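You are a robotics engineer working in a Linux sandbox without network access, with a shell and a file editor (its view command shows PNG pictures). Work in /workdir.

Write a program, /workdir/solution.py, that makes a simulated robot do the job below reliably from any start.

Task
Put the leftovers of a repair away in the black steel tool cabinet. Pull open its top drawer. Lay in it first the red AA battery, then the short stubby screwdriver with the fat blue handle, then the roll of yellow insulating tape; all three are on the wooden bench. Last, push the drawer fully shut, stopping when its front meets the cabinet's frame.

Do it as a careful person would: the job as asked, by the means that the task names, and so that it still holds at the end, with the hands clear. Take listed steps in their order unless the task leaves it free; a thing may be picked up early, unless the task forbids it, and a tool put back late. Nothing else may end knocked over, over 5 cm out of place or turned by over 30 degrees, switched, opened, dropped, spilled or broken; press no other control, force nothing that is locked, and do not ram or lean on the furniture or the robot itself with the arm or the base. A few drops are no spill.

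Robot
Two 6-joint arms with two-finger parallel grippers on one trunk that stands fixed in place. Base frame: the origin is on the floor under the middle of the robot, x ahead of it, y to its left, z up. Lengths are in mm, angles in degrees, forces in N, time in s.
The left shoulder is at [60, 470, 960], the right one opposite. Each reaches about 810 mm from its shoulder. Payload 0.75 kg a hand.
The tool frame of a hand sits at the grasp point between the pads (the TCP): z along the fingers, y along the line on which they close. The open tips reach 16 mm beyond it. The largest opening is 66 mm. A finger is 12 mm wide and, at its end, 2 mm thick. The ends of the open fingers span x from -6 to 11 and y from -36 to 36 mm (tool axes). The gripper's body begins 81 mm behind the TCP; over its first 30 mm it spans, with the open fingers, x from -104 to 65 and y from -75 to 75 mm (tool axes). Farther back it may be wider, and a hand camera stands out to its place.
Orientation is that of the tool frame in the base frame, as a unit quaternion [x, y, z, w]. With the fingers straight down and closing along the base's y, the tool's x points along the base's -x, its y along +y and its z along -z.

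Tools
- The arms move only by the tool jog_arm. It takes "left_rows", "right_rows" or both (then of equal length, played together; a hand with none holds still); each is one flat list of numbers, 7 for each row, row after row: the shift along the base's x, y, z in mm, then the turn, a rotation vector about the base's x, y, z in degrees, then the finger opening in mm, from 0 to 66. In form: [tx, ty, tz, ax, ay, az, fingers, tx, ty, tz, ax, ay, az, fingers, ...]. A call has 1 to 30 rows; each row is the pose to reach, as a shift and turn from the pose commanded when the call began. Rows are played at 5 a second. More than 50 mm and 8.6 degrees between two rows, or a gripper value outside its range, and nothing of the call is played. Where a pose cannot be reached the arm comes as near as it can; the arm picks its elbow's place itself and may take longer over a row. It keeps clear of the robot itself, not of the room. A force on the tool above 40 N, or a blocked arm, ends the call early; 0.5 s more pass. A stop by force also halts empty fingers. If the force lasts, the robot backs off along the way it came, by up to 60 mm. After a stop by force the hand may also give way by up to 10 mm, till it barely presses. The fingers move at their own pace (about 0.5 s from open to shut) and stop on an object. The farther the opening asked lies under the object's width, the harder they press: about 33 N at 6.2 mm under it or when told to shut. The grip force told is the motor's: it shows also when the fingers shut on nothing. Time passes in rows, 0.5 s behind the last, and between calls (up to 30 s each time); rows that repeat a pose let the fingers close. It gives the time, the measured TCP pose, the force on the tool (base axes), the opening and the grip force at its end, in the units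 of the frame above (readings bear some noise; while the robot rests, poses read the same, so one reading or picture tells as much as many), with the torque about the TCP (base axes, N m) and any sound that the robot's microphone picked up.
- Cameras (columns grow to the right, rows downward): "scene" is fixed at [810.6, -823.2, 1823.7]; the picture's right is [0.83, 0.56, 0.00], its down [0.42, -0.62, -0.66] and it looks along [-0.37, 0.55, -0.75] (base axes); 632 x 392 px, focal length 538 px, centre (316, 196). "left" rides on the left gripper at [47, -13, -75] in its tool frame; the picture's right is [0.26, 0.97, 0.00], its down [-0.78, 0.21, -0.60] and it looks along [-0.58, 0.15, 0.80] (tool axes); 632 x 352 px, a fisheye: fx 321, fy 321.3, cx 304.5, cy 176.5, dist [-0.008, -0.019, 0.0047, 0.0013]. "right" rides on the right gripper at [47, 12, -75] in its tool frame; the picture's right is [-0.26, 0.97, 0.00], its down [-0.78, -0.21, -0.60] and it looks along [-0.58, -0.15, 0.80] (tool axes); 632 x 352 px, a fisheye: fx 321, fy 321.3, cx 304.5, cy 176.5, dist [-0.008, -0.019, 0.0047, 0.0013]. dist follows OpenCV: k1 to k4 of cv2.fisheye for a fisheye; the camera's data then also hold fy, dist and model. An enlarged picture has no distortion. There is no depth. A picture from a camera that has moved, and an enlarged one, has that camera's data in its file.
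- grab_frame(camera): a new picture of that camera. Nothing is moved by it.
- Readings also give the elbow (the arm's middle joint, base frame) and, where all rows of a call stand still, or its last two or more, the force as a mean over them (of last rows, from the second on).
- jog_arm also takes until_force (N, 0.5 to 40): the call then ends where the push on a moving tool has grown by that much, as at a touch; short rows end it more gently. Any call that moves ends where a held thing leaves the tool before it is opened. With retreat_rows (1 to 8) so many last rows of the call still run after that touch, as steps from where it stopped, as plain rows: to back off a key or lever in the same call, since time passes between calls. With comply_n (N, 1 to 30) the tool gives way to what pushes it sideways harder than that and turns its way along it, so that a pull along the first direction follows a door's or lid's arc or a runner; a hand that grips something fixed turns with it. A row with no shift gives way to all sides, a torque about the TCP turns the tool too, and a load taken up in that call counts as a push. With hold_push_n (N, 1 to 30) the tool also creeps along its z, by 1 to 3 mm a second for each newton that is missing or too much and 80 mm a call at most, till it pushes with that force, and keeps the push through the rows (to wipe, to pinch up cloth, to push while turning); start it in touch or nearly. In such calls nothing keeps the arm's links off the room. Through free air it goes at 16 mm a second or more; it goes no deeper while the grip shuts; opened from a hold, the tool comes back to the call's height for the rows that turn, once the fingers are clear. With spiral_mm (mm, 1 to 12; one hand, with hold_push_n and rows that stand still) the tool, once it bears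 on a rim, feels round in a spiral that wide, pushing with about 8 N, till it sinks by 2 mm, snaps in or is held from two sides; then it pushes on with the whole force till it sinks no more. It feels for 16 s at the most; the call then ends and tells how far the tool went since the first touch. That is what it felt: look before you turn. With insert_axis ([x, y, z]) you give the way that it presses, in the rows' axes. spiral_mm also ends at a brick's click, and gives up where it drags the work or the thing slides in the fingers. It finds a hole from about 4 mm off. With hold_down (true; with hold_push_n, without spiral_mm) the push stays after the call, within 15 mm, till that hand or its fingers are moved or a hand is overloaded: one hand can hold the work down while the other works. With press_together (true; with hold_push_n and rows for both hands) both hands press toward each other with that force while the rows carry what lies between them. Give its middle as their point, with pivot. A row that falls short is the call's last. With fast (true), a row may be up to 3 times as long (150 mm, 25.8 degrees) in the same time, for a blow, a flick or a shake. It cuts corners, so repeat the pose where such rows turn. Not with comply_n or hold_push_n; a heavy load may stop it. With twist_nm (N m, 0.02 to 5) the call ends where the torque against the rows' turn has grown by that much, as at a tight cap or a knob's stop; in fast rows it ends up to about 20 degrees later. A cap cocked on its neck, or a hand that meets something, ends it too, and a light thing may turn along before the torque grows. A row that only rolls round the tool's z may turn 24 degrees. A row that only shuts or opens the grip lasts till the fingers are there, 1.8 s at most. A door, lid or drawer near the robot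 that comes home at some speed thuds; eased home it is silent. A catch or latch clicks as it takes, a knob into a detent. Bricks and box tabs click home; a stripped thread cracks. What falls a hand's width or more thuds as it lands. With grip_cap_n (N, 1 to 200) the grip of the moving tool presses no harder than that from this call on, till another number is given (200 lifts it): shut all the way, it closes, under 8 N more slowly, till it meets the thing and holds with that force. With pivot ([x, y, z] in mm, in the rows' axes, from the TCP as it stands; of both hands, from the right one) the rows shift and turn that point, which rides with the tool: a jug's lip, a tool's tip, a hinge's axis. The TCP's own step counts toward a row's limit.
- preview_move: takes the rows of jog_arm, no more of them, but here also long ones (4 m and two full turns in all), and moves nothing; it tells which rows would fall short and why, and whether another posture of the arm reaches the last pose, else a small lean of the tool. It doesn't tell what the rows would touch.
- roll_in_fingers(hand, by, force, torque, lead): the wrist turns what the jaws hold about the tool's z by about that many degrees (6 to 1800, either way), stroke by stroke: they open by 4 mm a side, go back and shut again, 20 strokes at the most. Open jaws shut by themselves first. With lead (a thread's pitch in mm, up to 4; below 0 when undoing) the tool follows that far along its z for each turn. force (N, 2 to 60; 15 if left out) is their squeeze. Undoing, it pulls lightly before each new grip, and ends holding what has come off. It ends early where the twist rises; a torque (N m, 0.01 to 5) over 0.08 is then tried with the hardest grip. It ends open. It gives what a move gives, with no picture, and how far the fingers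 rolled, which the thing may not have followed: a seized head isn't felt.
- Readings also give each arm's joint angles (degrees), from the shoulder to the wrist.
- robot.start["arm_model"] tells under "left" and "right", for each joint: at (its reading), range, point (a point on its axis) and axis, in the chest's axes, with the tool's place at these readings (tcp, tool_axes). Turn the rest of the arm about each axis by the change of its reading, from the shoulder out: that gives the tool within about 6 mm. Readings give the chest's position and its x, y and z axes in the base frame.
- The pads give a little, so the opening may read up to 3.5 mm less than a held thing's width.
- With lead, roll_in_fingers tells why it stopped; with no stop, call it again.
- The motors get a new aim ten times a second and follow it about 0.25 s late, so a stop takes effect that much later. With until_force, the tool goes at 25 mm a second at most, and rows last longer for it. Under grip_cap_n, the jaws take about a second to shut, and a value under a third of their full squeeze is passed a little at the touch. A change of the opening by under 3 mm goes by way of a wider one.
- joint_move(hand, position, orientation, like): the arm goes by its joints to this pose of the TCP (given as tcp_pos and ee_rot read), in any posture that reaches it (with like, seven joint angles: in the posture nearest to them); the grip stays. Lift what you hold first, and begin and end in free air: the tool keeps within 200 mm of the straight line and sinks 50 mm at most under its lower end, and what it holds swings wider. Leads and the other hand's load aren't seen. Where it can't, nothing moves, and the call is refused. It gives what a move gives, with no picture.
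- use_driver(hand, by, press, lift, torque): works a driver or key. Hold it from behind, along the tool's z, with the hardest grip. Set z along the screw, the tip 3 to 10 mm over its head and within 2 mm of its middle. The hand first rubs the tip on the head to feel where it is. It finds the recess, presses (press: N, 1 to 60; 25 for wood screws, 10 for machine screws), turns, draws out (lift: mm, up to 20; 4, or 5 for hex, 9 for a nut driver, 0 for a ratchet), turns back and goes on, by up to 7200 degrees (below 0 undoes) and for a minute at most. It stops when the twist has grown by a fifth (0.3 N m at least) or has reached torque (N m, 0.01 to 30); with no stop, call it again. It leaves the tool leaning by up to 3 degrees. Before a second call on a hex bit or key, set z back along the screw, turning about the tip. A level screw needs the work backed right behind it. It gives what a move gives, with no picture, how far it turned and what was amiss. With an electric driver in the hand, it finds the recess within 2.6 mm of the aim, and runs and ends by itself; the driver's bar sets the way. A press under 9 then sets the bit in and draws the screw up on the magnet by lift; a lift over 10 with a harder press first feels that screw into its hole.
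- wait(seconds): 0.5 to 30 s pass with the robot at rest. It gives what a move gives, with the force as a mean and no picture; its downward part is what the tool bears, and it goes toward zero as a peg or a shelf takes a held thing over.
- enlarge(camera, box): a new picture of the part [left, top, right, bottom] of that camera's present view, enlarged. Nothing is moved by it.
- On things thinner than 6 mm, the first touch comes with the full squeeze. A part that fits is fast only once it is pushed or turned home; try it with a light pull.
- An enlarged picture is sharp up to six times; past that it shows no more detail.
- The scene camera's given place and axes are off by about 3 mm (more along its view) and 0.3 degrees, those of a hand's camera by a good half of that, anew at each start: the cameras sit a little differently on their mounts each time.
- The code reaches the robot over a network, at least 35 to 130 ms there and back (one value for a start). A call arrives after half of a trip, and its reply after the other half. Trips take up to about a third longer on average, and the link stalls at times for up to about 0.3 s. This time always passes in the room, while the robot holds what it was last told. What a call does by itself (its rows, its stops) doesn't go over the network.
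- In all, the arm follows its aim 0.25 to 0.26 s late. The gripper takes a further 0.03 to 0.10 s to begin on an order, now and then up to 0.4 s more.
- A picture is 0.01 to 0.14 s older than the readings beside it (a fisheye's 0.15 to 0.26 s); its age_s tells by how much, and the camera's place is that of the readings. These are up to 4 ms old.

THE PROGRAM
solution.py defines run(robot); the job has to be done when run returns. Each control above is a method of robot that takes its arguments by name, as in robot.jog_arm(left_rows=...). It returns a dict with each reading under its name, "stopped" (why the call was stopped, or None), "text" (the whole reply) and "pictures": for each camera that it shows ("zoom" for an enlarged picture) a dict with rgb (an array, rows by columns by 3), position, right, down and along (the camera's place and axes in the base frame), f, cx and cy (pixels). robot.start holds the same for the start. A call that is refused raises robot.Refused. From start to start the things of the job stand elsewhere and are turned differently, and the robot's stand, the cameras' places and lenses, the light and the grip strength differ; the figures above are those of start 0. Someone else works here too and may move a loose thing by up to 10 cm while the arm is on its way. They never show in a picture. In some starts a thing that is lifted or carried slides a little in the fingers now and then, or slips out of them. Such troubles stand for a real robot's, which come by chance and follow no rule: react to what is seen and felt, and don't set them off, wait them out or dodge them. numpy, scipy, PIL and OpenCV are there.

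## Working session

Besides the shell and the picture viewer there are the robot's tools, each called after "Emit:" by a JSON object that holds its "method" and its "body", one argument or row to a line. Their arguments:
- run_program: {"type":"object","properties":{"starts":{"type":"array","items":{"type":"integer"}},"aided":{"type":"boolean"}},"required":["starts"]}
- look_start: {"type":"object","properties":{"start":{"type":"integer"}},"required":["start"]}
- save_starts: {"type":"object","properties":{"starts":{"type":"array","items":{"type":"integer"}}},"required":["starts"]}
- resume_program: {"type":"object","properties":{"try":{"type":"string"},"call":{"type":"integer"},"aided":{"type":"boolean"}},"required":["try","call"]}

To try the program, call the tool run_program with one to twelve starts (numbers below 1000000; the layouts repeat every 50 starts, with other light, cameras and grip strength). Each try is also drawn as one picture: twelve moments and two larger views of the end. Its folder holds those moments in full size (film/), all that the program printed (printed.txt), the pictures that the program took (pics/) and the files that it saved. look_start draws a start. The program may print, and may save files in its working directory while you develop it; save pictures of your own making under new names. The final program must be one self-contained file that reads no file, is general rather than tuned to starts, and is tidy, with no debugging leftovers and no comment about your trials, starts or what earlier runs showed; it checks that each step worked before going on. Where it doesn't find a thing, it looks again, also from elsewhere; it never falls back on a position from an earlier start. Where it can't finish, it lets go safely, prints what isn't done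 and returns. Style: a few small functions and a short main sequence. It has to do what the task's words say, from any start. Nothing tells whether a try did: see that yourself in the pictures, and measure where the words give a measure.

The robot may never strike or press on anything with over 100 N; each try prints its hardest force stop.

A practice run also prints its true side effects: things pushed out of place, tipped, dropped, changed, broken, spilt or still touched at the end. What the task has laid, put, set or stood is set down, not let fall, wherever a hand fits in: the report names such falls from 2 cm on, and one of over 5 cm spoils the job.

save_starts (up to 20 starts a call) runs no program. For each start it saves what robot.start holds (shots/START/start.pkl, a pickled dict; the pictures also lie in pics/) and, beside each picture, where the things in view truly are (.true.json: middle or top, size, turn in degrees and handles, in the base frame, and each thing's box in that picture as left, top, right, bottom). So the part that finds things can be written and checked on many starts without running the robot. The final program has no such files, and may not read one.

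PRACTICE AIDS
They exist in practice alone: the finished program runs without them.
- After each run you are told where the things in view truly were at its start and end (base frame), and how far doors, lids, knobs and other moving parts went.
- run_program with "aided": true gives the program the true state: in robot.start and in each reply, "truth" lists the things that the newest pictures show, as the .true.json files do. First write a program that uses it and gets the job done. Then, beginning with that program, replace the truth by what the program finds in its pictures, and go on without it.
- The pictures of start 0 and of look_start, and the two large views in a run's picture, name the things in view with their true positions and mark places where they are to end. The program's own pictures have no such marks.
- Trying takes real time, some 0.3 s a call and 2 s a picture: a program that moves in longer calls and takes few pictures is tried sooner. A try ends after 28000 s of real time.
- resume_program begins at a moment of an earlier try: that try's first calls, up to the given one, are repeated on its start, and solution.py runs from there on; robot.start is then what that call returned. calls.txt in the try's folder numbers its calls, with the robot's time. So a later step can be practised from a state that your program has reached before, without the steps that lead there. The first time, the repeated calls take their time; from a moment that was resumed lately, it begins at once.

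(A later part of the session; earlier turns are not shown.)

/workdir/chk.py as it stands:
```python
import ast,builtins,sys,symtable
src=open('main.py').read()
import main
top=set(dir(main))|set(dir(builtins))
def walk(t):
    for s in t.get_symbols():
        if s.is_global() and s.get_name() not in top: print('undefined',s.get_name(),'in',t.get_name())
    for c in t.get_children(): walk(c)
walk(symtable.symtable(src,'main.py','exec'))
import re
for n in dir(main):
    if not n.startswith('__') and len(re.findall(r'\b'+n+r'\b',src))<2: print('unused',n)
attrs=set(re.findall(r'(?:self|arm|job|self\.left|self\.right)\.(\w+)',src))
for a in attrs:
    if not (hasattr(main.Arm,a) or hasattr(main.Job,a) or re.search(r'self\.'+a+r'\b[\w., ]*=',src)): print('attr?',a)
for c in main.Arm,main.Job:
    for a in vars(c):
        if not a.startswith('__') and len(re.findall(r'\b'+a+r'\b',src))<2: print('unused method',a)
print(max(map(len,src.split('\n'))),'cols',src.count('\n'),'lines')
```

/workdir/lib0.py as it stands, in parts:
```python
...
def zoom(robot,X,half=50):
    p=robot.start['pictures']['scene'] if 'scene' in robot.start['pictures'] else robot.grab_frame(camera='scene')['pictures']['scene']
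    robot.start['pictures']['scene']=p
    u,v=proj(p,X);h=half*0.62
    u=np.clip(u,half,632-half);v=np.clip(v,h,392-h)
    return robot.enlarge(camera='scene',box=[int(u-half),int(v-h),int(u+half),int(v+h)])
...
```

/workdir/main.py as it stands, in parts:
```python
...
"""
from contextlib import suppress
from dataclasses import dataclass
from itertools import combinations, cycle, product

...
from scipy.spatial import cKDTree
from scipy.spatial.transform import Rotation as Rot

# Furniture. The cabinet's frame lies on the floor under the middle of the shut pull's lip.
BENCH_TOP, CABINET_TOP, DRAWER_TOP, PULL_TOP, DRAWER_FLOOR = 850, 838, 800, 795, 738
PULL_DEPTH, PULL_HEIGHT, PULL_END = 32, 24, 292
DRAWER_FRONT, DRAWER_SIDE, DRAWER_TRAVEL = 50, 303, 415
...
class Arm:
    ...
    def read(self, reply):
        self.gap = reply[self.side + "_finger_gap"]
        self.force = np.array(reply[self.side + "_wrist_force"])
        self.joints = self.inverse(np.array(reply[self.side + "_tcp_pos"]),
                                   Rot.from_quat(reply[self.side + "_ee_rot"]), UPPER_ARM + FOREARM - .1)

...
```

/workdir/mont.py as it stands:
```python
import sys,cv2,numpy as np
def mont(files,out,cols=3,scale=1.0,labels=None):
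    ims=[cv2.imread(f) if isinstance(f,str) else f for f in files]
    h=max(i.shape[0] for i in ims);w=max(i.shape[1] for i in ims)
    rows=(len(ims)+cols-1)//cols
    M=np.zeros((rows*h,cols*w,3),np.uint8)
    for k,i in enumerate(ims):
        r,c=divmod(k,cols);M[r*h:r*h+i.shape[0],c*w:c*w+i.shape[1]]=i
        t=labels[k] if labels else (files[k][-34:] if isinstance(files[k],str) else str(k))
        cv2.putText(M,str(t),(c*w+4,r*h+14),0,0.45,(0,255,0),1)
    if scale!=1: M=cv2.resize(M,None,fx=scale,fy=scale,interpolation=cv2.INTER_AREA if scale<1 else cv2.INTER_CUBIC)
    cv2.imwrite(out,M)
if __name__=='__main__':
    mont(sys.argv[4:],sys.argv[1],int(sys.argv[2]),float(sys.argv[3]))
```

Emit:
{"method": "run_program", "body": {
  "starts": [20,21,22,23,24,25,26,27,28,29,30,31]
}}

```text
start 20: the program ran to its end; ended at 526 s after 342 calls; force stops 0; side effects: none; picture: runs/029_start20/film.png
truly, at the start (base frame, mm): top drawer cabinet drawer middle [787.0, -265.0, 751.0], slid to 0.0 (shut 0.0, open 435.0); aa battery middle [461.0, 224.0, 857.0], turned 47.0 degrees; stubby screwdriver middle [623.0, 246.0, 866.0], turned 18.0 degrees; insulating tape middle [721.0, 237.0, 859.0], turned -97.0 degrees; solder sucker plunger middle [748.0, 151.0, 865.0], slid to -0.0 (shut 0.0, open 36.0)
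truly, at the end (base frame, mm): top drawer cabinet drawer middle [787.0, -265.0, 751.0], slid to -0.0 (shut 0.0, open 435.0); stubby screwdriver middle [882.0, -64.0, 754.0], turned -34.0 degrees; insulating tape middle [743.0, -145.0, 747.0], turned -155.0 degrees
truly, parts that move: top drawer cabinet drawer slides from 0 (shut) to 435 (open) mm: 0 at the start, 0 to 362.5 on the way, -0 at the end; solder sucker plunger slides from 0 (shut) to 36 (open) mm: -0 at the start, -0 to -0 on the way, -0 at the end; solder sucker release button slides from 0 (shut) to 2 (open) mm: -0 at the start, -0 to -0 on the way, -0 at the end; forceps arm turns from 0 (shut) to 32 (open) degrees: 0 at the start, 0 to 0 on the way, 0 at the end; tweezers leg turns from 0 (shut) to 4 (open) degrees: -0 at the start, -0 to -0 on the way, -0 at the end; tilt lock knob turns from 0 (shut) to 180 (open) degrees: 0 at the start, 0 to 0 on the way, 0 at the end; short jaw clamp screw turns from 0 (shut) to 63 (open) degrees: 1.5 at the start, 1.5 to 1.5 on the way, 1.5 at the end; short holder jaw slides from 0 (shut) to 1 (open) mm: 0 at the start, 0 to 0 on the way, 0 at the end

start 21: the program ran to its end; ended at 509 s after 362 calls; force stops 0; side effects: none; picture: runs/029_start21/film.png
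truly, at the start (base frame, mm): top drawer cabinet drawer middle [837.0, -165.0, 751.0], slid to 0.0 (shut 0.0, open 435.0); aa battery middle [506.0, 244.0, 857.0], turned 77.0 degrees; stubby screwdriver middle [623.0, 259.0, 866.0], turned 173.0 degrees; insulating tape middle [594.0, 364.0, 859.0], turned -71.0 degrees
truly, at the end (base frame, mm): top drawer cabinet drawer middle [837.0, -165.0, 751.0], slid to -0.0 (shut 0.0, open 435.0); aa battery middle [900.0, 24.0, 745.0], turned 134.0 degrees; stubby screwdriver middle [926.0, 73.0, 754.0], turned 142.0 degrees; insulating tape middle [796.0, -51.0, 747.0], turned -118.0 degrees
truly, parts that move: top drawer cabinet drawer slides from 0 (shut) to 435 (open) mm: 0 at the start, 0 to 409.6 on the way, -0 at the end; solder sucker plunger slides from 0 (shut) to 36 (open) mm: -0 at the start, -0 to -0 on the way, -0 at the end; solder sucker release button slides from 0 (shut) to 2 (open) mm: -0 at the start, -0 to -0 on the way, -0 at the end; forceps arm turns from 0 (shut) to 32 (open) degrees: 0 at the start, 0 to 0 on the way, 0 at the end; tilt lock knob turns from 0 (shut) to 180 (open) degrees: 0 at the start, 0 to 0 on the way, 0 at the end; tweezers leg turns from 0 (shut) to 4 (open) degrees: -0 at the start, -0 to -0 on the way, -0 at the end; holder cradle turns from 0 (shut) to 40 (open) degrees: -0 at the start, -0 to -0 on the way, -0 at the end; second drawer cabinet drawer slides from 0 (shut) to 435 (open) mm: 0 at the start, 0 to 0 on the way, 0 at the end

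start 22: the program ran to its end; ended at 514 s after 357 calls; force stops 1, the hardest at 40 N; side effects: none; picture: runs/029_start22/film.png
truly, at the start (base frame, mm): top drawer cabinet drawer middle [837.0, -215.0, 751.0], slid to 0.0 (shut 0.0, open 435.0); aa battery middle [457.0, 265.0, 857.0], turned -135.0 degrees; stubby screwdriver middle [666.0, 171.0, 866.0], turned -93.0 degrees; insulating tape middle [713.0, 305.0, 859.0], turned 163.0 degrees
truly, at the end (base frame, mm): top drawer cabinet drawer middle [837.0, -215.0, 751.0], slid to -0.0 (shut 0.0, open 435.0); aa battery middle [851.0, -70.0, 745.0], turned 124.0 degrees; stubby screwdriver middle [804.0, -126.0, 754.0], turned -71.0 degrees; insulating tape middle [931.0, -21.0, 747.0], turned 127.0 degrees
truly, parts that move: top drawer cabinet drawer slides from 0 (shut) to 435 (open) mm: 0 at the start, 0 to 415.7 on the way, -0 at the end; solder sucker plunger slides from 0 (shut) to 36 (open) mm: -0 at the start, -0 to -0 on the way, -0 at the end; solder sucker release button slides from 0 (shut) to 2 (open) mm: -0 at the start, -0 to -0 on the way, -0 at the end; forceps arm turns from 0 (shut) to 32 (open) degrees: 0 at the start, 0 to 0 on the way, 0 at the end; tweezers leg turns from 0 (shut) to 4 (open) degrees: -0 at the start, -0 to -0 on the way, -0 at the end; tilt lock knob turns from 0 (shut) to 180 (open) degrees: 0 at the start, 0 to 0 on the way, 0 at the end; holder cradle turns from 0 (shut) to 40 (open) degrees: -0 at the start, -0 to -0 on the way, -0 at the end; second drawer cabinet drawer slides from 0 (shut) to 435 (open) mm: 0 at the start, 0 to 0 on the way, 0 at the end

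start 23: the program ran to its end; ended at 532 s after 361 calls; force stops 0; side effects: none; picture: runs/029_start23/film.png
truly, at the start (base frame, mm): top drawer cabinet drawer middle [787.0, -165.0, 751.0], slid to 0.0 (shut 0.0, open 435.0); aa battery middle [421.0, 390.0, 857.0], turned 51.0 degrees; stubby screwdriver middle [638.0, 209.0, 866.0], turned 18.0 degrees; insulating tape middle [652.0, 374.0, 859.0], turned -34.0 degrees
truly, at the end (base frame, mm): top drawer cabinet drawer middle [787.0, -165.0, 751.0], slid to -0.0 (shut 0.0, open 435.0); aa battery middle [786.0, -29.0, 745.0], turned -53.0 degrees; stubby screwdriver middle [747.0, -73.0, 754.0], turned -60.0 degrees; insulating tape middle [874.0, 41.0, 747.0], turned -70.0 degrees; tweezers middle [741.0, 582.0, 853.0], turned -90.0 degrees; tweezers leg middle [746.0, 580.0, 853.0], turned to -0.0 degrees (shut 0.0, open 4.0)
truly, parts that move: top drawer cabinet drawer slides from 0 (shut) to 435 (open) mm: 0 at the start, 0 to 364.5 on the way, -0 at the end; tweezers leg turns from 0 (shut) to 4 (open) degrees: -0 at the start, -0 to -0 on the way, -0 at the end; solder sucker plunger slides from 0 (shut) to 36 (open) mm: -0 at the start, -0 to -0 on the way, -0 at the end; solder sucker release button slides from 0 (shut) to 2 (open) mm: -0 at the start, -0 to -0 on the way, -0 at the end; forceps arm turns from 0 (shut) to 32 (open) degrees: 0 at the start, 0 to 0 on the way, 0 at the end; tilt lock knob turns from 0 (shut) to 180 (open) degrees: 0 at the start, 0 to 0 on the way, 0 at the end; short jaw clamp screw turns from 0 (shut) to 63 (open) degrees: 1.5 at the start, 1.5 to 1.5 on the way, 1.5 at the end; holder cradle turns from 0 (shut) to 40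 (open) degrees: -0 at the start, -0 to -0 on the way, -0 at the end

start 24: the program ran to its end; ended at 550 s after 366 calls; force stops 0; side effects: none; picture: runs/029_start24/film.png
truly, at the start (base frame, mm): top drawer cabinet drawer middle [787.0, -265.0, 751.0], slid to 0.0 (shut 0.0, open 435.0); aa battery middle [418.0, 263.0, 857.0], turned -150.0 degrees; stubby screwdriver middle [526.0, 259.0, 866.0], turned 56.0 degrees; insulating tape middle [691.0, 126.0, 859.0], turned -176.0 degrees
truly, at the end (base frame, mm): top drawer cabinet drawer middle [787.0, -265.0, 751.0], slid to -0.0 (shut 0.0, open 435.0); aa battery middle [711.0, -132.0, 745.0], turned 102.0 degrees; stubby screwdriver middle [880.0, -73.0, 754.0], turned -37.0 degrees; insulating tape middle [792.0, -135.0, 747.0], turned 155.0 degrees
truly, parts that move: top drawer cabinet drawer slides from 0 (shut) to 435 (open) mm: 0 at the start, 0 to 363 on the way, -0 at the end; solder sucker plunger slides from 0 (shut) to 36 (open) mm: -0 at the start, -0 to -0 on the way, -0 at the end; forceps arm turns from 0 (shut) to 32 (open) degrees: 0 at the start, 0 to 0 on the way, 0 at the end; tweezers leg turns from 0 (shut) to 4 (open) degrees: -0 at the start, -0 to -0 on the way, -0 at the end; tilt lock knob turns from 0 (shut) to 180 (open) degrees: 0 at the start, 0 to 0 on the way, 0 at the end; holder cradle turns from 0 (shut) to 40 (open) degrees: -0 at the start, -0 to -0 on the way, -0 at the end; solder sucker release button slides from 0 (shut) to 2 (open) mm: -0 at the start, -0 to -0 on the way, -0 at the end; second drawer cabinet drawer slides from 0 (shut) to 435 (open) mm: 0 at the start, 0 to 0 on the way, 0 at the end

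start 25: the program ran to its end; ended at 495 s after 361 calls; force stops 0; side effects: none; picture: runs/029_start25/film.png
truly, at the start (base frame, mm): top drawer cabinet drawer middle [787.0, -215.0, 751.0], slid to 0.0 (shut 0.0, open 435.0); aa battery middle [445.0, 318.0, 857.0], turned 93.0 degrees; stubby screwdriver middle [561.0, 298.0, 866.0], turned 94.0 degrees; insulating tape middle [518.0, 202.0, 859.0], turned 89.0 degrees
truly, at the end (base frame, mm): top drawer cabinet drawer middle [787.0, -215.0, 751.0], slid to -0.0 (shut 0.0, open 435.0); aa battery middle [804.0, -66.0, 745.0], turned 124.0 degrees; stubby screwdriver middle [725.0, -93.0, 754.0], turned 116.0 degrees; insulating tape middle [865.0, -8.0, 747.0], turned 71.0 degrees; tweezers middle [741.0, 532.0, 853.0], turned -90.0 degrees; tweezers leg middle [746.0, 530.0, 853.0], turned to -0.0 degrees (shut 0.0, open 4.0)
truly, parts that move: top drawer cabinet drawer slides from 0 (shut) to 435 (open) mm: 0 at the start, 0 to 365.6 on the way, -0 at the end; tweezers leg turns from 0 (shut) to 4 (open) degrees: -0 at the start, -0 to -0 on the way, -0 at the end; solder sucker plunger slides from 0 (shut) to 36 (open) mm: -0 at the start, -0 to -0 on the way, -0 at the end; forceps arm turns from 0 (shut) to 32 (open) degrees: 0 at the start, 0 to 0 on the way, 0 at the end; tilt lock knob turns from 0 (shut) to 180 (open) degrees: 0 at the start, 0 to 0 on the way, 0 at the end; holder cradle turns from 0 (shut) to 40 (open) degrees: -0 at the start, -0 to -0 on the way, -0 at the end; solder sucker release button slides from 0 (shut) to 2 (open) mm: -0 at the start, -0 to -0 on the way, -0 at the end; second drawer cabinet drawer slides from 0 (shut) to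 435 (open) mm: 0 at the start, 0 to 0 on the way, 0 at the end

start 26: the program ran to its end; ended at 594 s after 381 calls; force stops 0; side effects: none; picture: runs/029_start26/film.png
truly, at the start (base frame, mm): top drawer cabinet drawer middle [787.0, -265.0, 751.0], slid to 0.0 (shut 0.0, open 435.0); aa battery middle [440.0, 235.0, 857.0], turned -144.0 degrees; stubby screwdriver middle [593.0, 126.0, 866.0], turned -72.0 degrees; insulating tape middle [624.0, 240.0, 859.0], turned -116.0 degrees
truly, at the end (base frame, mm): top drawer cabinet drawer middle [787.0, -265.0, 751.0], slid to -0.0 (shut 0.0, open 435.0); aa battery middle [707.0, -142.0, 745.0], turned 102.0 degrees; stubby screwdriver middle [886.0, -89.0, 754.0], turned -53.0 degrees; insulating tape middle [788.0, -138.0, 747.0], turned -151.0 degrees
truly, parts that move: top drawer cabinet drawer slides from 0 (shut) to 435 (open) mm: 0 at the start, 0 to 353.7 on the way, -0 at the end; solder sucker plunger slides from 0 (shut) to 36 (open) mm: -0 at the start, -0 to -0 on the way, -0 at the end; solder sucker release button slides from 0 (shut) to 2 (open) mm: -0 at the start, -0 to -0 on the way, -0 at the end; forceps arm turns from 0 (shut) to 32 (open) degrees: 0 at the start, 0 to 0 on the way, 0 at the end; tweezers leg turns from 0 (shut) to 4 (open) degrees: -0 at the start, -0 to -0 on the way, -0 at the end; second drawer cabinet drawer slides from 0 (shut) to 435 (open) mm: 0 at the start, 0 to 0 on the way, 0 at the end; third drawer cabinet drawer slides from 0 (shut) to 435 (open) mm: 0 at the start, 0 to 0 on the way, 0 at the end; fourth drawer cabinet drawer slides from 0 (shut) to 435 (open) mm: 0 at the start, 0 to 0 on the way, 0 at the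 end

start 27: the program ran to its end; ended at 552 s after 377 calls; force stops 0; side effects: none; picture: runs/029_start27/film.png
truly, at the start (base frame, mm): top drawer cabinet drawer middle [837.0, -215.0, 751.0], slid to 0.0 (shut 0.0, open 435.0); aa battery middle [538.0, 386.0, 857.0], turned -166.0 degrees; stubby screwdriver middle [571.0, 217.0, 866.0], turned 42.0 degrees; insulating tape middle [649.0, 355.0, 859.0], turned -95.0 degrees
truly, at the end (base frame, mm): top drawer cabinet drawer middle [837.0, -215.0, 751.0], slid to -0.0 (shut 0.0, open 435.0); stubby screwdriver middle [794.0, -107.0, 754.0], turned -57.0 degrees; insulating tape middle [917.0, 1.0, 747.0], turned -129.0 degrees
truly, parts that move: top drawer cabinet drawer slides from 0 (shut) to 435 (open) mm: 0 at the start, 0 to 411.5 on the way, -0 at the end; solder sucker plunger slides from 0 (shut) to 36 (open) mm: -0 at the start, -0 to -0 on the way, -0 at the end; tweezers leg turns from 0 (shut) to 4 (open) degrees: -0 at the start, -0 to -0 on the way, -0 at the end; forceps arm turns from 0 (shut) to 32 (open) degrees: 0 at the start, 0 to 0 on the way, 0 at the end; holder cradle turns from 0 (shut) to 40 (open) degrees: -0 at the start, -0 to -0 on the way, -0 at the end; second drawer cabinet drawer slides from 0 (shut) to 435 (open) mm: 0 at the start, 0 to 0 on the way, 0 at the end; third drawer cabinet drawer slides from 0 (shut) to 435 (open) mm: 0 at the start, 0 to 0 on the way, 0 at the end; fourth drawer cabinet drawer slides from 0 (shut) to 435 (open) mm: 0 at the start, 0 to 0 on the way, 0 at the end

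start 28: the program ran to its end; ended at 556 s after 350 calls; force stops 0; side effects: none; picture: runs/029_start28/film.png
truly, at the start (base frame, mm): top drawer cabinet drawer middle [787.0, -265.0, 751.0], slid to 0.0 (shut 0.0, open 435.0); aa battery middle [477.0, 203.0, 857.0], turned 161.0 degrees; stubby screwdriver middle [553.0, 128.0, 866.0], turned -99.0 degrees; insulating tape middle [722.0, 249.0, 859.0], turned 31.0 degrees
truly, at the end (base frame, mm): top drawer cabinet drawer middle [787.0, -265.0, 751.0], slid to -0.0 (shut 0.0, open 435.0); aa battery middle [727.0, -133.0, 745.0], turned 103.0 degrees; stubby screwdriver middle [880.0, -80.0, 754.0], turned -39.0 degrees; insulating tape middle [794.0, -133.0, 747.0], turned -10.0 degrees
truly, parts that move: top drawer cabinet drawer slides from 0 (shut) to 435 (open) mm: 0 at the start, 0 to 354.2 on the way, -0 at the end; solder sucker plunger slides from 0 (shut) to 36 (open) mm: -0 at the start, -0 to -0 on the way, -0 at the end; solder sucker release button slides from 0 (shut) to 2 (open) mm: -0 at the start, -0 to -0 on the way, -0 at the end; forceps arm turns from 0 (shut) to 32 (open) degrees: 0 at the start, 0 to 0 on the way, 0 at the end; tweezers leg turns from 0 (shut) to 4 (open) degrees: -0 at the start, -0 to -0 on the way, -0 at the end; carton flap turns from 0 (shut) to 120 (open) degrees: -0 at the start, -0 to -0 on the way, -0 at the end; second drawer cabinet drawer slides from 0 (shut) to 435 (open) mm: 0 at the start, 0 to 0 on the way, 0 at the end; third drawer cabinet drawer slides from 0 (shut) to 435 (open) mm: 0 at the start, 0 to 0 on the way, 0 at the end

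start 29: the program ran to its end; ended at 506 s after 352 calls; force stops 0; side effects: none; picture: runs/029_start29/film.png
truly, at the start (base frame, mm): top drawer cabinet drawer middle [837.0, -215.0, 751.0], slid to 0.0 (shut 0.0, open 435.0); aa battery middle [500.0, 149.0, 857.0], turned -9.0 degrees; stubby screwdriver middle [626.0, 209.0, 866.0], turned 81.0 degrees; insulating tape middle [597.0, 322.0, 859.0], turned -168.0 degrees
truly, at the end (base frame, mm): top drawer cabinet drawer middle [837.0, -215.0, 751.0], slid to -0.0 (shut 0.0, open 435.0); stubby screwdriver middle [772.0, -97.0, 752.0], turned 121.0 degrees; insulating tape middle [927.0, -11.0, 747.0], turned 158.0 degrees
truly, parts that move: top drawer cabinet drawer slides from 0 (shut) to 435 (open) mm: 0 at the start, 0 to 411 on the way, -0 at the end; solder sucker plunger slides from 0 (shut) to 36 (open) mm: -0 at the start, -0 to -0 on the way, -0 at the end; forceps arm turns from 0 (shut) to 32 (open) degrees: 0 at the start, 0 to 0 on the way, 0 at the end; tweezers leg turns from 0 (shut) to 4 (open) degrees: -0 at the start, -0 to -0 on the way, -0 at the end; tilt lock knob turns from 0 (shut) to 180 (open) degrees: 0 at the start, 0 to 0 on the way, 0 at the end; holder cradle turns from 0 (shut) to 40 (open) degrees: -0 at the start, -0 to -0 on the way, -0 at the end; short jaw clamp screw turns from 0 (shut) to 63 (open) degrees: 1.5 at the start, 1.5 to 1.5 on the way, 1.5 at the end; second drawer cabinet drawer slides from 0 (shut) to 435 (open) mm: 0 at the start, 0 to 0 on the way, 0 at the end

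start 30: the program ran to its end; ended at 496 s after 348 calls; force stops 0; side effects: none; picture: runs/029_start30/film.png
truly, at the start (base frame, mm): top drawer cabinet drawer middle [837.0, -215.0, 751.0], slid to 0.0 (shut 0.0, open 435.0); aa battery middle [522.0, 318.0, 857.0], turned -135.0 degrees; stubby screwdriver middle [695.0, 234.0, 866.0], turned 13.0 degrees; insulating tape middle [665.0, 340.0, 859.0], turned -102.0 degrees
truly, at the end (base frame, mm): top drawer cabinet drawer middle [837.0, -215.0, 751.0], slid to -0.0 (shut 0.0, open 435.0); aa battery middle [847.0, -79.0, 745.0], turned 125.0 degrees; stubby screwdriver middle [802.0, -118.0, 754.0], turned -61.0 degrees; insulating tape middle [925.0, -5.0, 747.0], turned -148.0 degrees
truly, parts that move: top drawer cabinet drawer slides from 0 (shut) to 435 (open) mm: 0 at the start, 0 to 410.3 on the way, -0 at the end; solder sucker plunger slides from 0 (shut) to 36 (open) mm: -0 at the start, -0 to -0 on the way, -0 at the end; solder sucker release button slides from 0 (shut) to 2 (open) mm: -0 at the start, -0 to -0 on the way, -0 at the end; forceps arm turns from 0 (shut) to 32 (open) degrees: 0 at the start, 0 to 0 on the way, 0 at the end; carton flap turns from 0 (shut) to 120 (open) degrees: -0 at the start, -0 to -0 on the way, -0 at the end; tweezers leg turns from 0 (shut) to 4 (open) degrees: -0 at the start, -0 to -0 on the way, -0 at the end; second drawer cabinet drawer slides from 0 (shut) to 435 (open) mm: 0 at the start, 0 to 0 on the way, 0 at the end; third drawer cabinet drawer slides from 0 (shut) to 435 (open) mm: 0 at the start, 0 to 0 on the way, 0 at the end
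solution.py:578: UserWarning: Gimbal lock detected. Setting third angle to zero since it is not possible to uniquely determine all angles.
  joints = np.abs(arm.aim(poses) - arm.offsets)

start 31: the program ran to its end; ended at 520 s after 354 calls; force stops 0; side effects: none; picture: runs/029_start31/film.png
truly, at the start (base frame, mm): top drawer cabinet drawer middle [787.0, -215.0, 751.0], slid to 0.0 (shut 0.0, open 435.0); aa battery middle [490.0, 180.0, 857.0], turned -43.0 degrees; stubby screwdriver middle [552.0, 234.0, 866.0], turned -80.0 degrees; insulating tape middle [605.0, 357.0, 859.0], turned -173.0 degrees; solder sucker plunger middle [748.0, 201.0, 865.0], slid to -0.0 (shut 0.0, open 36.0)
truly, at the end (base frame, mm): top drawer cabinet drawer middle [787.0, -215.0, 751.0], slid to -0.0 (shut 0.0, open 435.0); aa battery middle [851.0, -17.0, 745.0], turned -49.0 degrees; insulating tape middle [737.0, -100.0, 747.0], turned 138.0 degrees; tweezers middle [741.0, 532.0, 853.0], turned -90.0 degrees; tweezers leg middle [746.0, 530.0, 853.0], turned to -0.0 degrees (shut 0.0, open 4.0)
truly, parts that move: top drawer cabinet drawer slides from 0 (shut) to 435 (open) mm: 0 at the start, 0 to 361.9 on the way, -0 at the end; solder sucker plunger slides from 0 (shut) to 36 (open) mm: -0 at the start, -0 to -0 on the way, -0 at the end; tweezers leg turns from 0 (shut) to 4 (open) degrees: -0 at the start, -0 to -0 on the way, -0 at the end; solder sucker release button slides from 0 (shut) to 2 (open) mm: -0 at the start, -0 to -0 on the way, -0 at the end; forceps arm turns from 0 (shut) to 32 (open) degrees: 0 at the start, 0 to 0 on the way, 0 at the end; tilt lock knob turns from 0 (shut) to 180 (open) degrees: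 0 at the start, 0 to 0 on the way, 0 at the end; short jaw clamp screw turns from 0 (shut) to 63 (open) degrees: 1.5 at the start, 1.5 to 1.5 on the way, 1.5 at the end; holder cradle turns from 0 (shut) to 40 (open) degrees: -0 at the start, -0 to -0 on the way, -0 at the end
```

```bash
cd /workdir; for d in runs/029_*; do echo "$d: [$(cat $d/printed.txt)] $(ls $d/film | tr '\n' ' ')"; done; python3 -c "
from PIL import Image; import glob
print(Image.open(sorted(glob.glob('runs/029_start20/film/*'))[0]).size)"; head -5 runs/029_start20/calls.txt | cut -c1-200
```

```text
runs/029_start20: [] 00_0s.png 01_8s.png 02_50s.png 03_82s.png 04_105s.png 05_152s.png 06_187s.png 07_261s.png 08_295s.png 09_364s.png 10_482s.png 11_526s.png 
runs/029_start21: [] 00_0s.png 01_7s.png 02_45s.png 03_75s.png 04_109s.png 05_140s.png 06_181s.png 07_237s.png 08_298s.png 09_350s.png 10_466s.png 11_509s.png 
runs/029_start22: [] 00_0s.png 01_7s.png 02_48s.png 03_79s.png 04_101s.png 05_149s.png 06_187s.png 07_243s.png 08_288s.png 09_354s.png 10_471s.png 11_514s.png 
runs/029_start23: [] 00_0s.png 01_24s.png 02_48s.png 03_87s.png 04_124s.png 05_156s.png 06_204s.png 07_257s.png 08_328s.png 09_411s.png 10_460s.png 11_532s.png 
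runs/029_start24: [] 00_0s.png 01_8s.png 02_60s.png 03_92s.png 04_115s.png 05_144s.png 06_200s.png 07_254s.png 08_304s.png 09_385s.png 10_481s.png 11_550s.png 
runs/029_start25: [] 00_0s.png 01_18s.png 02_46s.png 03_86s.png 04_108s.png 05_154s.png 06_174s.png 07_250s.png 08_284s.png 09_361s.png 10_427s.png 11_495s.png 
runs/029_start26: [] 00_0s.png 01_8s.png 02_53s.png 03_85s.png 04_107s.png 05_156s.png 06_198s.png 07_289s.png 08_351s.png 09_433s.png 10_562s.png 11_594s.png 
runs/029_start27: [] 00_0s.png 01_18s.png 02_48s.png 03_88s.png 04_129s.png 05_166s.png 06_212s.png 07_267s.png 08_355s.png 09_439s.png 10_490s.png 11_552s.png 
runs/029_start28: [] 00_0s.png 01_7s.png 02_55s.png 03_87s.png 04_111s.png 05_161s.png 06_198s.png 07_282s.png 08_333s.png 09_393s.png 10_512s.png 11_556s.png 
runs/029_start29: [] 00_0s.png 01_18s.png 02_46s.png 03_86s.png 04_110s.png 05_165s.png 06_191s.png 07_242s.png 08_296s.png 09_369s.png 10_437s.png 11_506s.png 
runs/029_start30: [solution.py:578: UserWarning: Gimbal lock detected. Setting third angle to zero since it is not possible to uniquely determine all angles.
  joints = np.abs(arm.aim(poses) - arm.offsets)] 00_0s.png 01_12s.png 02_57s.png 03_81s.png 04_102s.png 05_129s.png 06_177s.png 07_223s.png 08_264s.png 09_327s.png 10_427s.png 11_496s.png 
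runs/029_start31: [] 00_0s.png 01_12s.png 02_58s.png 03_84s.png 04_106s.png 05_151s.png 06_178s.png 07_262s.png 08_300s.png 09_363s.png 10_477s.png 11_520s.png 
(640, 400)
1 0.1 s grab_frame
2 6.5 s jog_arm
3 6.7 s grab_frame
4 8.1 s grab_frame
5 8.2 s enlarge
```

```bash
cd /workdir && cat > last.py <<'EOF'
import sys,glob,cv2,numpy as np
from mont import mont
run=sys.argv[1]; ims=[];lab=[]
for d in sorted(glob.glob(f'runs/{run}_*')):
    fs=sorted(glob.glob(d+'/pics/*_left.png'))[-5:]
    f=fs[int(sys.argv[2]) if len(sys.argv)>2 else 2]
    im=cv2.imread(f); im=np.clip(255*(im/255.)**.7,0,255).astype(np.uint8)
    ims.append(im);lab.append(d[5:])
mont(ims,'tmp/m.png',3,.85,lab)
EOF
python3 last.py 029 2
```

```text
(no output)
```

View /workdir/tmp/m.png

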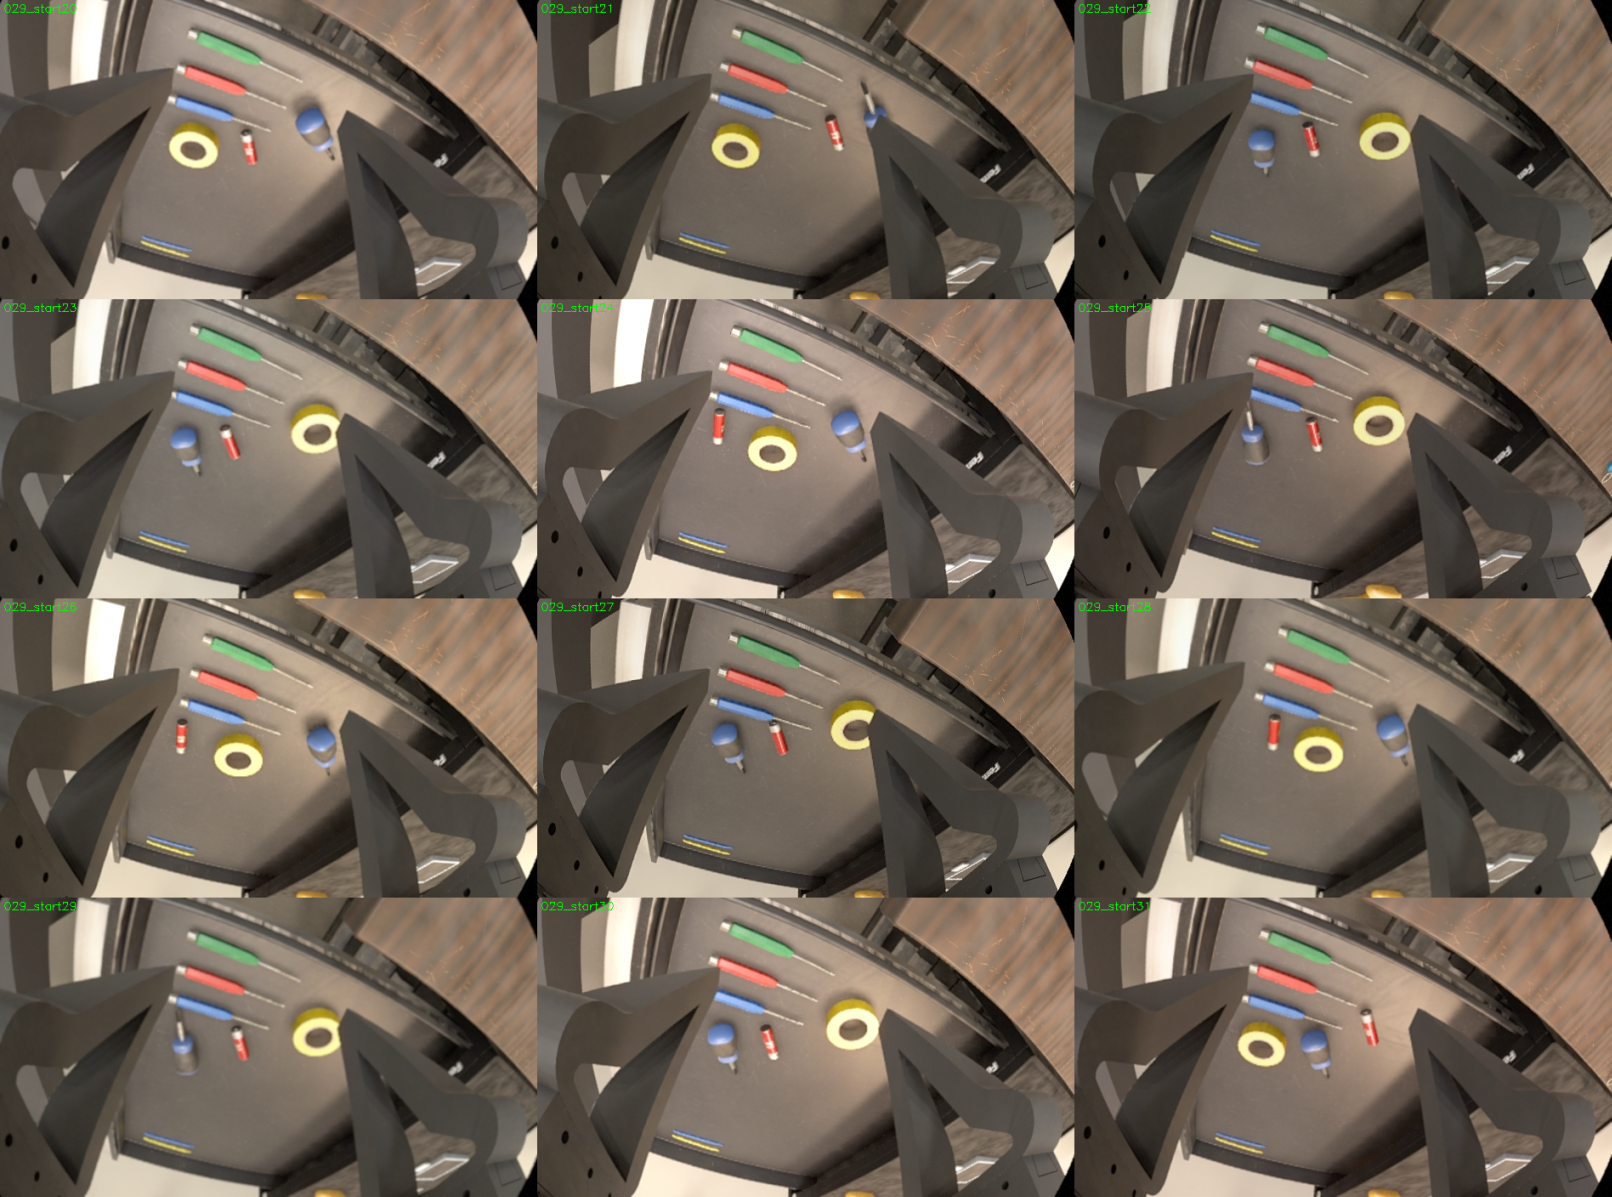

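```bash
cd /workdir && python3 - <<'EOF'
import glob,re,scipy
print(scipy.__version__)
for d in sorted(glob.glob('runs/02[89]_*')):
    L=[l.split(None,3) for l in open(d+'/calls.txt')]
    pics=sorted(glob.glob(d+'/pics/*.png'),key=lambda f:int(f.split('/')[-1].split('_')[0]))
    s=''.join({'scene':'S','left':'l','right':'r','zoom':'z'}.get(f.split('_')[-1][:-4],'?') for f in pics)
    print(d[5:],s,[ ' '.join(l).strip() for l in L if len(l[3].split())>1])
EOF
```

```text
1.16.1
028_start153 SlrSSSzlllllllllllrlllllSzSzlzlllllSzSzlzlllllSzSzlzlllll []
028_start157 SlrSSSzlllllllllllrlllllSzSzlzlllllSzSzlzlllllSzSzlzlllll []
029_start20 SlrSSSzlllllllllllrlllllSzSzlzlllllSzSzlzlllllSzSzlzlllll []
029_start21 SlrSSSzlllllllllllrlllllSzSzlzlllllSzSzlzlllllSzSzlzlllll []
029_start22 SlrSSSzlllllllllllrlllllSzSzlzlllllSzSzlzlllllSzSzlzlllll []
029_start23 SlrSSSzlllllllllllrlllllSzSzlzlllllSzSzlzlllllSzSzlzlllll []
029_start24 SlrSSSzlllllllllllrlllllSzSzlzlllllSzSzlzlllllSzSzlzlllll []
029_start25 SlrSSSzlllllllllllrlllllSzSzlzlllllSzSzlzlllllSzSzlzlllll []
029_start26 SlrSSSzlllllllllllrlllllSzSzSzlzlllllSzSzlzlzlzlzlllllSzSzlzlllll []
029_start27 SlrSSSzlllllllllllrlllllSzSzSzlzSzlzlllllSzSzlzlllllSzSzlzlllll []
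029_start28 SlrSSSzlllllllllllrlllllSzSzlzlllllSzSzlzlllllSzSzlzlllll []
029_start29 SlrSSSzlllllllllllrlllllSzSzlzlllllSzSzlzlzSzlzlllllSzSzlzlllll []
029_start30 SlrSSSzlllllllllllrlllllSzSzlzlllllSzSzlzlllllSzSzlzlllll []
029_start31 SlrSSSzlllllllllllrlllllSzSzlzlllllSzSzlzlzSzlzlllllSzSzlzlllll []
```

```bash
cd /workdir && cat > zs.py <<'EOF'
import sys,glob,cv2,numpy as np
from mont import mont
ims=[];lab=[]
for a in sys.argv[1:]:
    d,lo,hi=a.split(':')
    T={l.split()[0]:l.split()[1] for l in open(f'runs/{d}/calls.txt')}
    pics=sorted(glob.glob(f'runs/{d}/pics/*zoom.png'),key=lambda f:int(f.split('/')[-1].split('_')[0]))[int(lo):int(hi)]
    for f in pics:
        im=cv2.imread(f); s=260/max(im.shape[:2]); im=cv2.resize(im,None,fx=s,fy=s,interpolation=cv2.INTER_AREA)
        ims.append(np.clip(255*(im/255.)**.7,0,255).astype(np.uint8)); lab.append(d[9:]+' '+f.split('/')[-1][:-9])
mont(ims,'tmp/m.png',6,1,lab)
EOF
python3 zs.py 029_start26:5:11 029_start27:1:7 029_start29:4:10 029_start31:4:10
```

```text
(no output)
```

View /workdir/tmp/m.png

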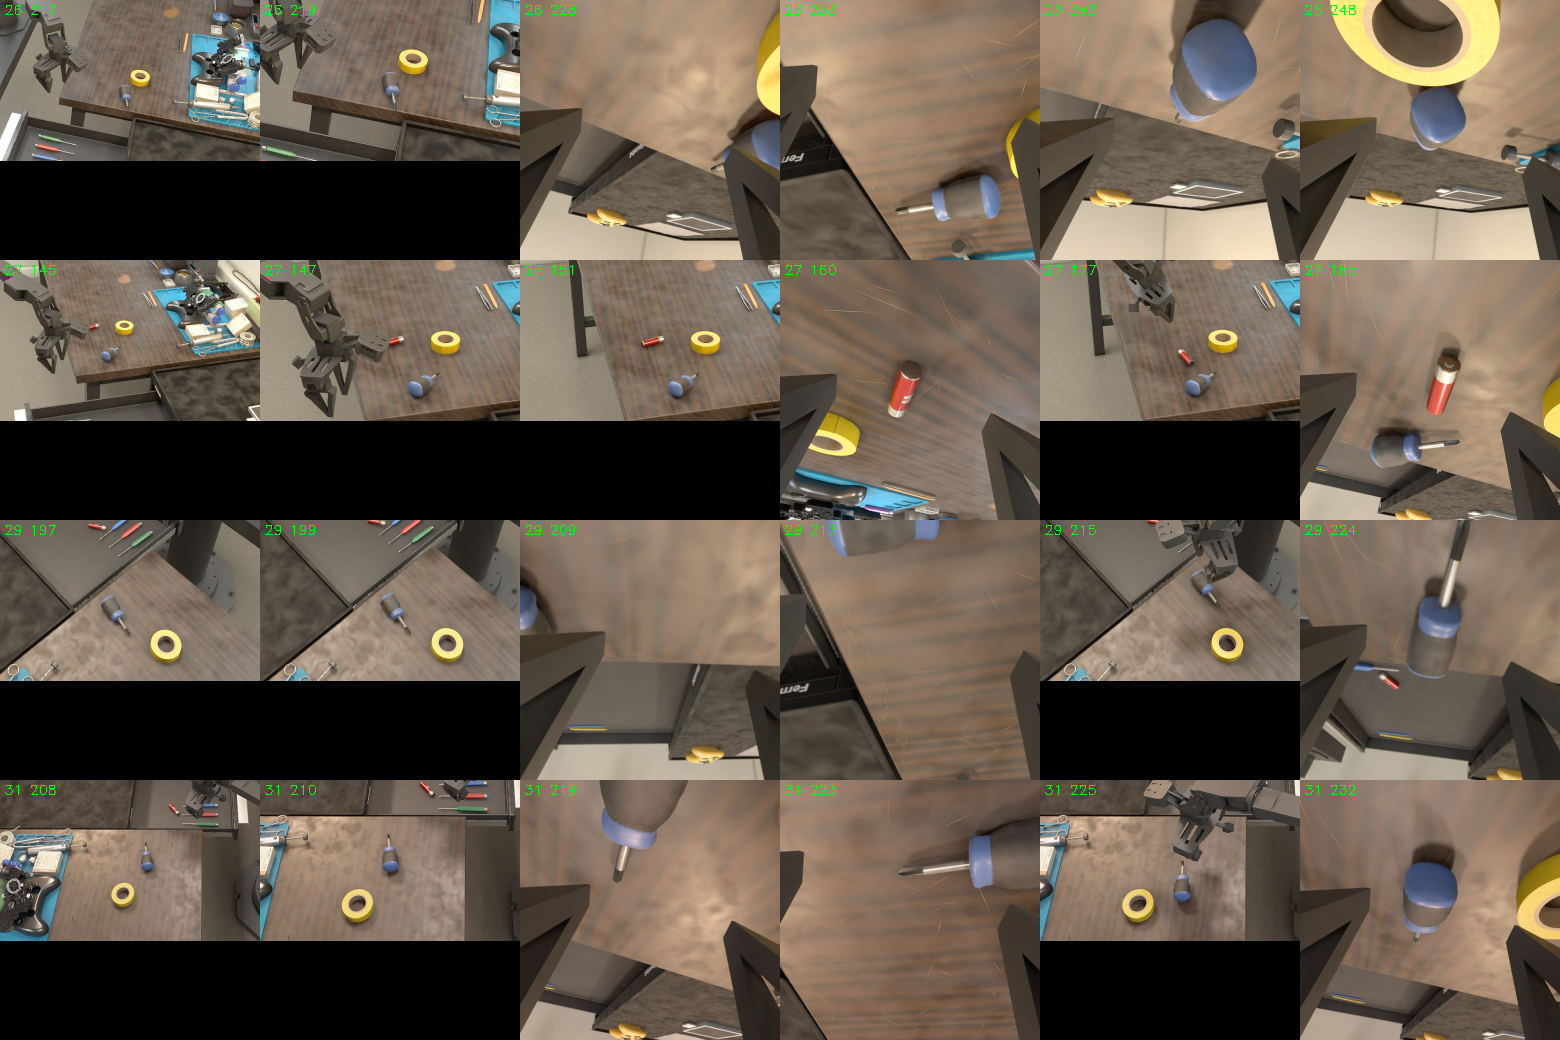

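```bash
cd /workdir && sed -n 158,178p runs/029_start27/calls.txt | tr '\n' ';'; echo; python3 - <<'EOF'
s=open('main.py').read()
s=s.replace('''"""
from contextlib import suppress
''','''"""
import warnings
from contextlib import suppress
''',1)
s=s.replace('''from scipy.spatial.transform import Rotation as Rot

''','''from scipy.spatial.transform import Rotation as Rot

warnings.filterwarnings("ignore", "Gimbal lock")  # planning also weighs poses with a straight wrist

''',1)
open('main.py','w').write(s)
EOF
cp main.py solution.py; cp main.py tmp/main_v9.py; diff main.py tmp/main_v8.py; python3 chk.py; cmp main.py solution.py && python3 -c "import solution; print('ok')"
```

```text
158 241.2 s enlarge;159 243.1 s jog_arm;160 244.1 s jog_arm;161 245.0 s jog_arm;162 245.8 s jog_arm;163 246.6 s jog_arm;164 247.4 s jog_arm;165 248.2 s jog_arm;166 249.0 s jog_arm;167 249.8 s jog_arm;168 250.6 s jog_arm;169 251.4 s jog_arm;170 252.2 s jog_arm;171 253.0 s jog_arm;172 254.4 s jog_arm;173 267.2 s jog_arm;174 268.0 s jog_arm;175 273.0 s jog_arm;176 275.4 s jog_arm;177 276.2 s jog_arm;178 277.0 s jog_arm;
10d9
< import warnings
20,21d18
< 
< warnings.filterwarnings("ignore", "Gimbal lock")  # planning also weighs poses with a straight wrist
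unused run
118 cols 1009 lines
ok
```

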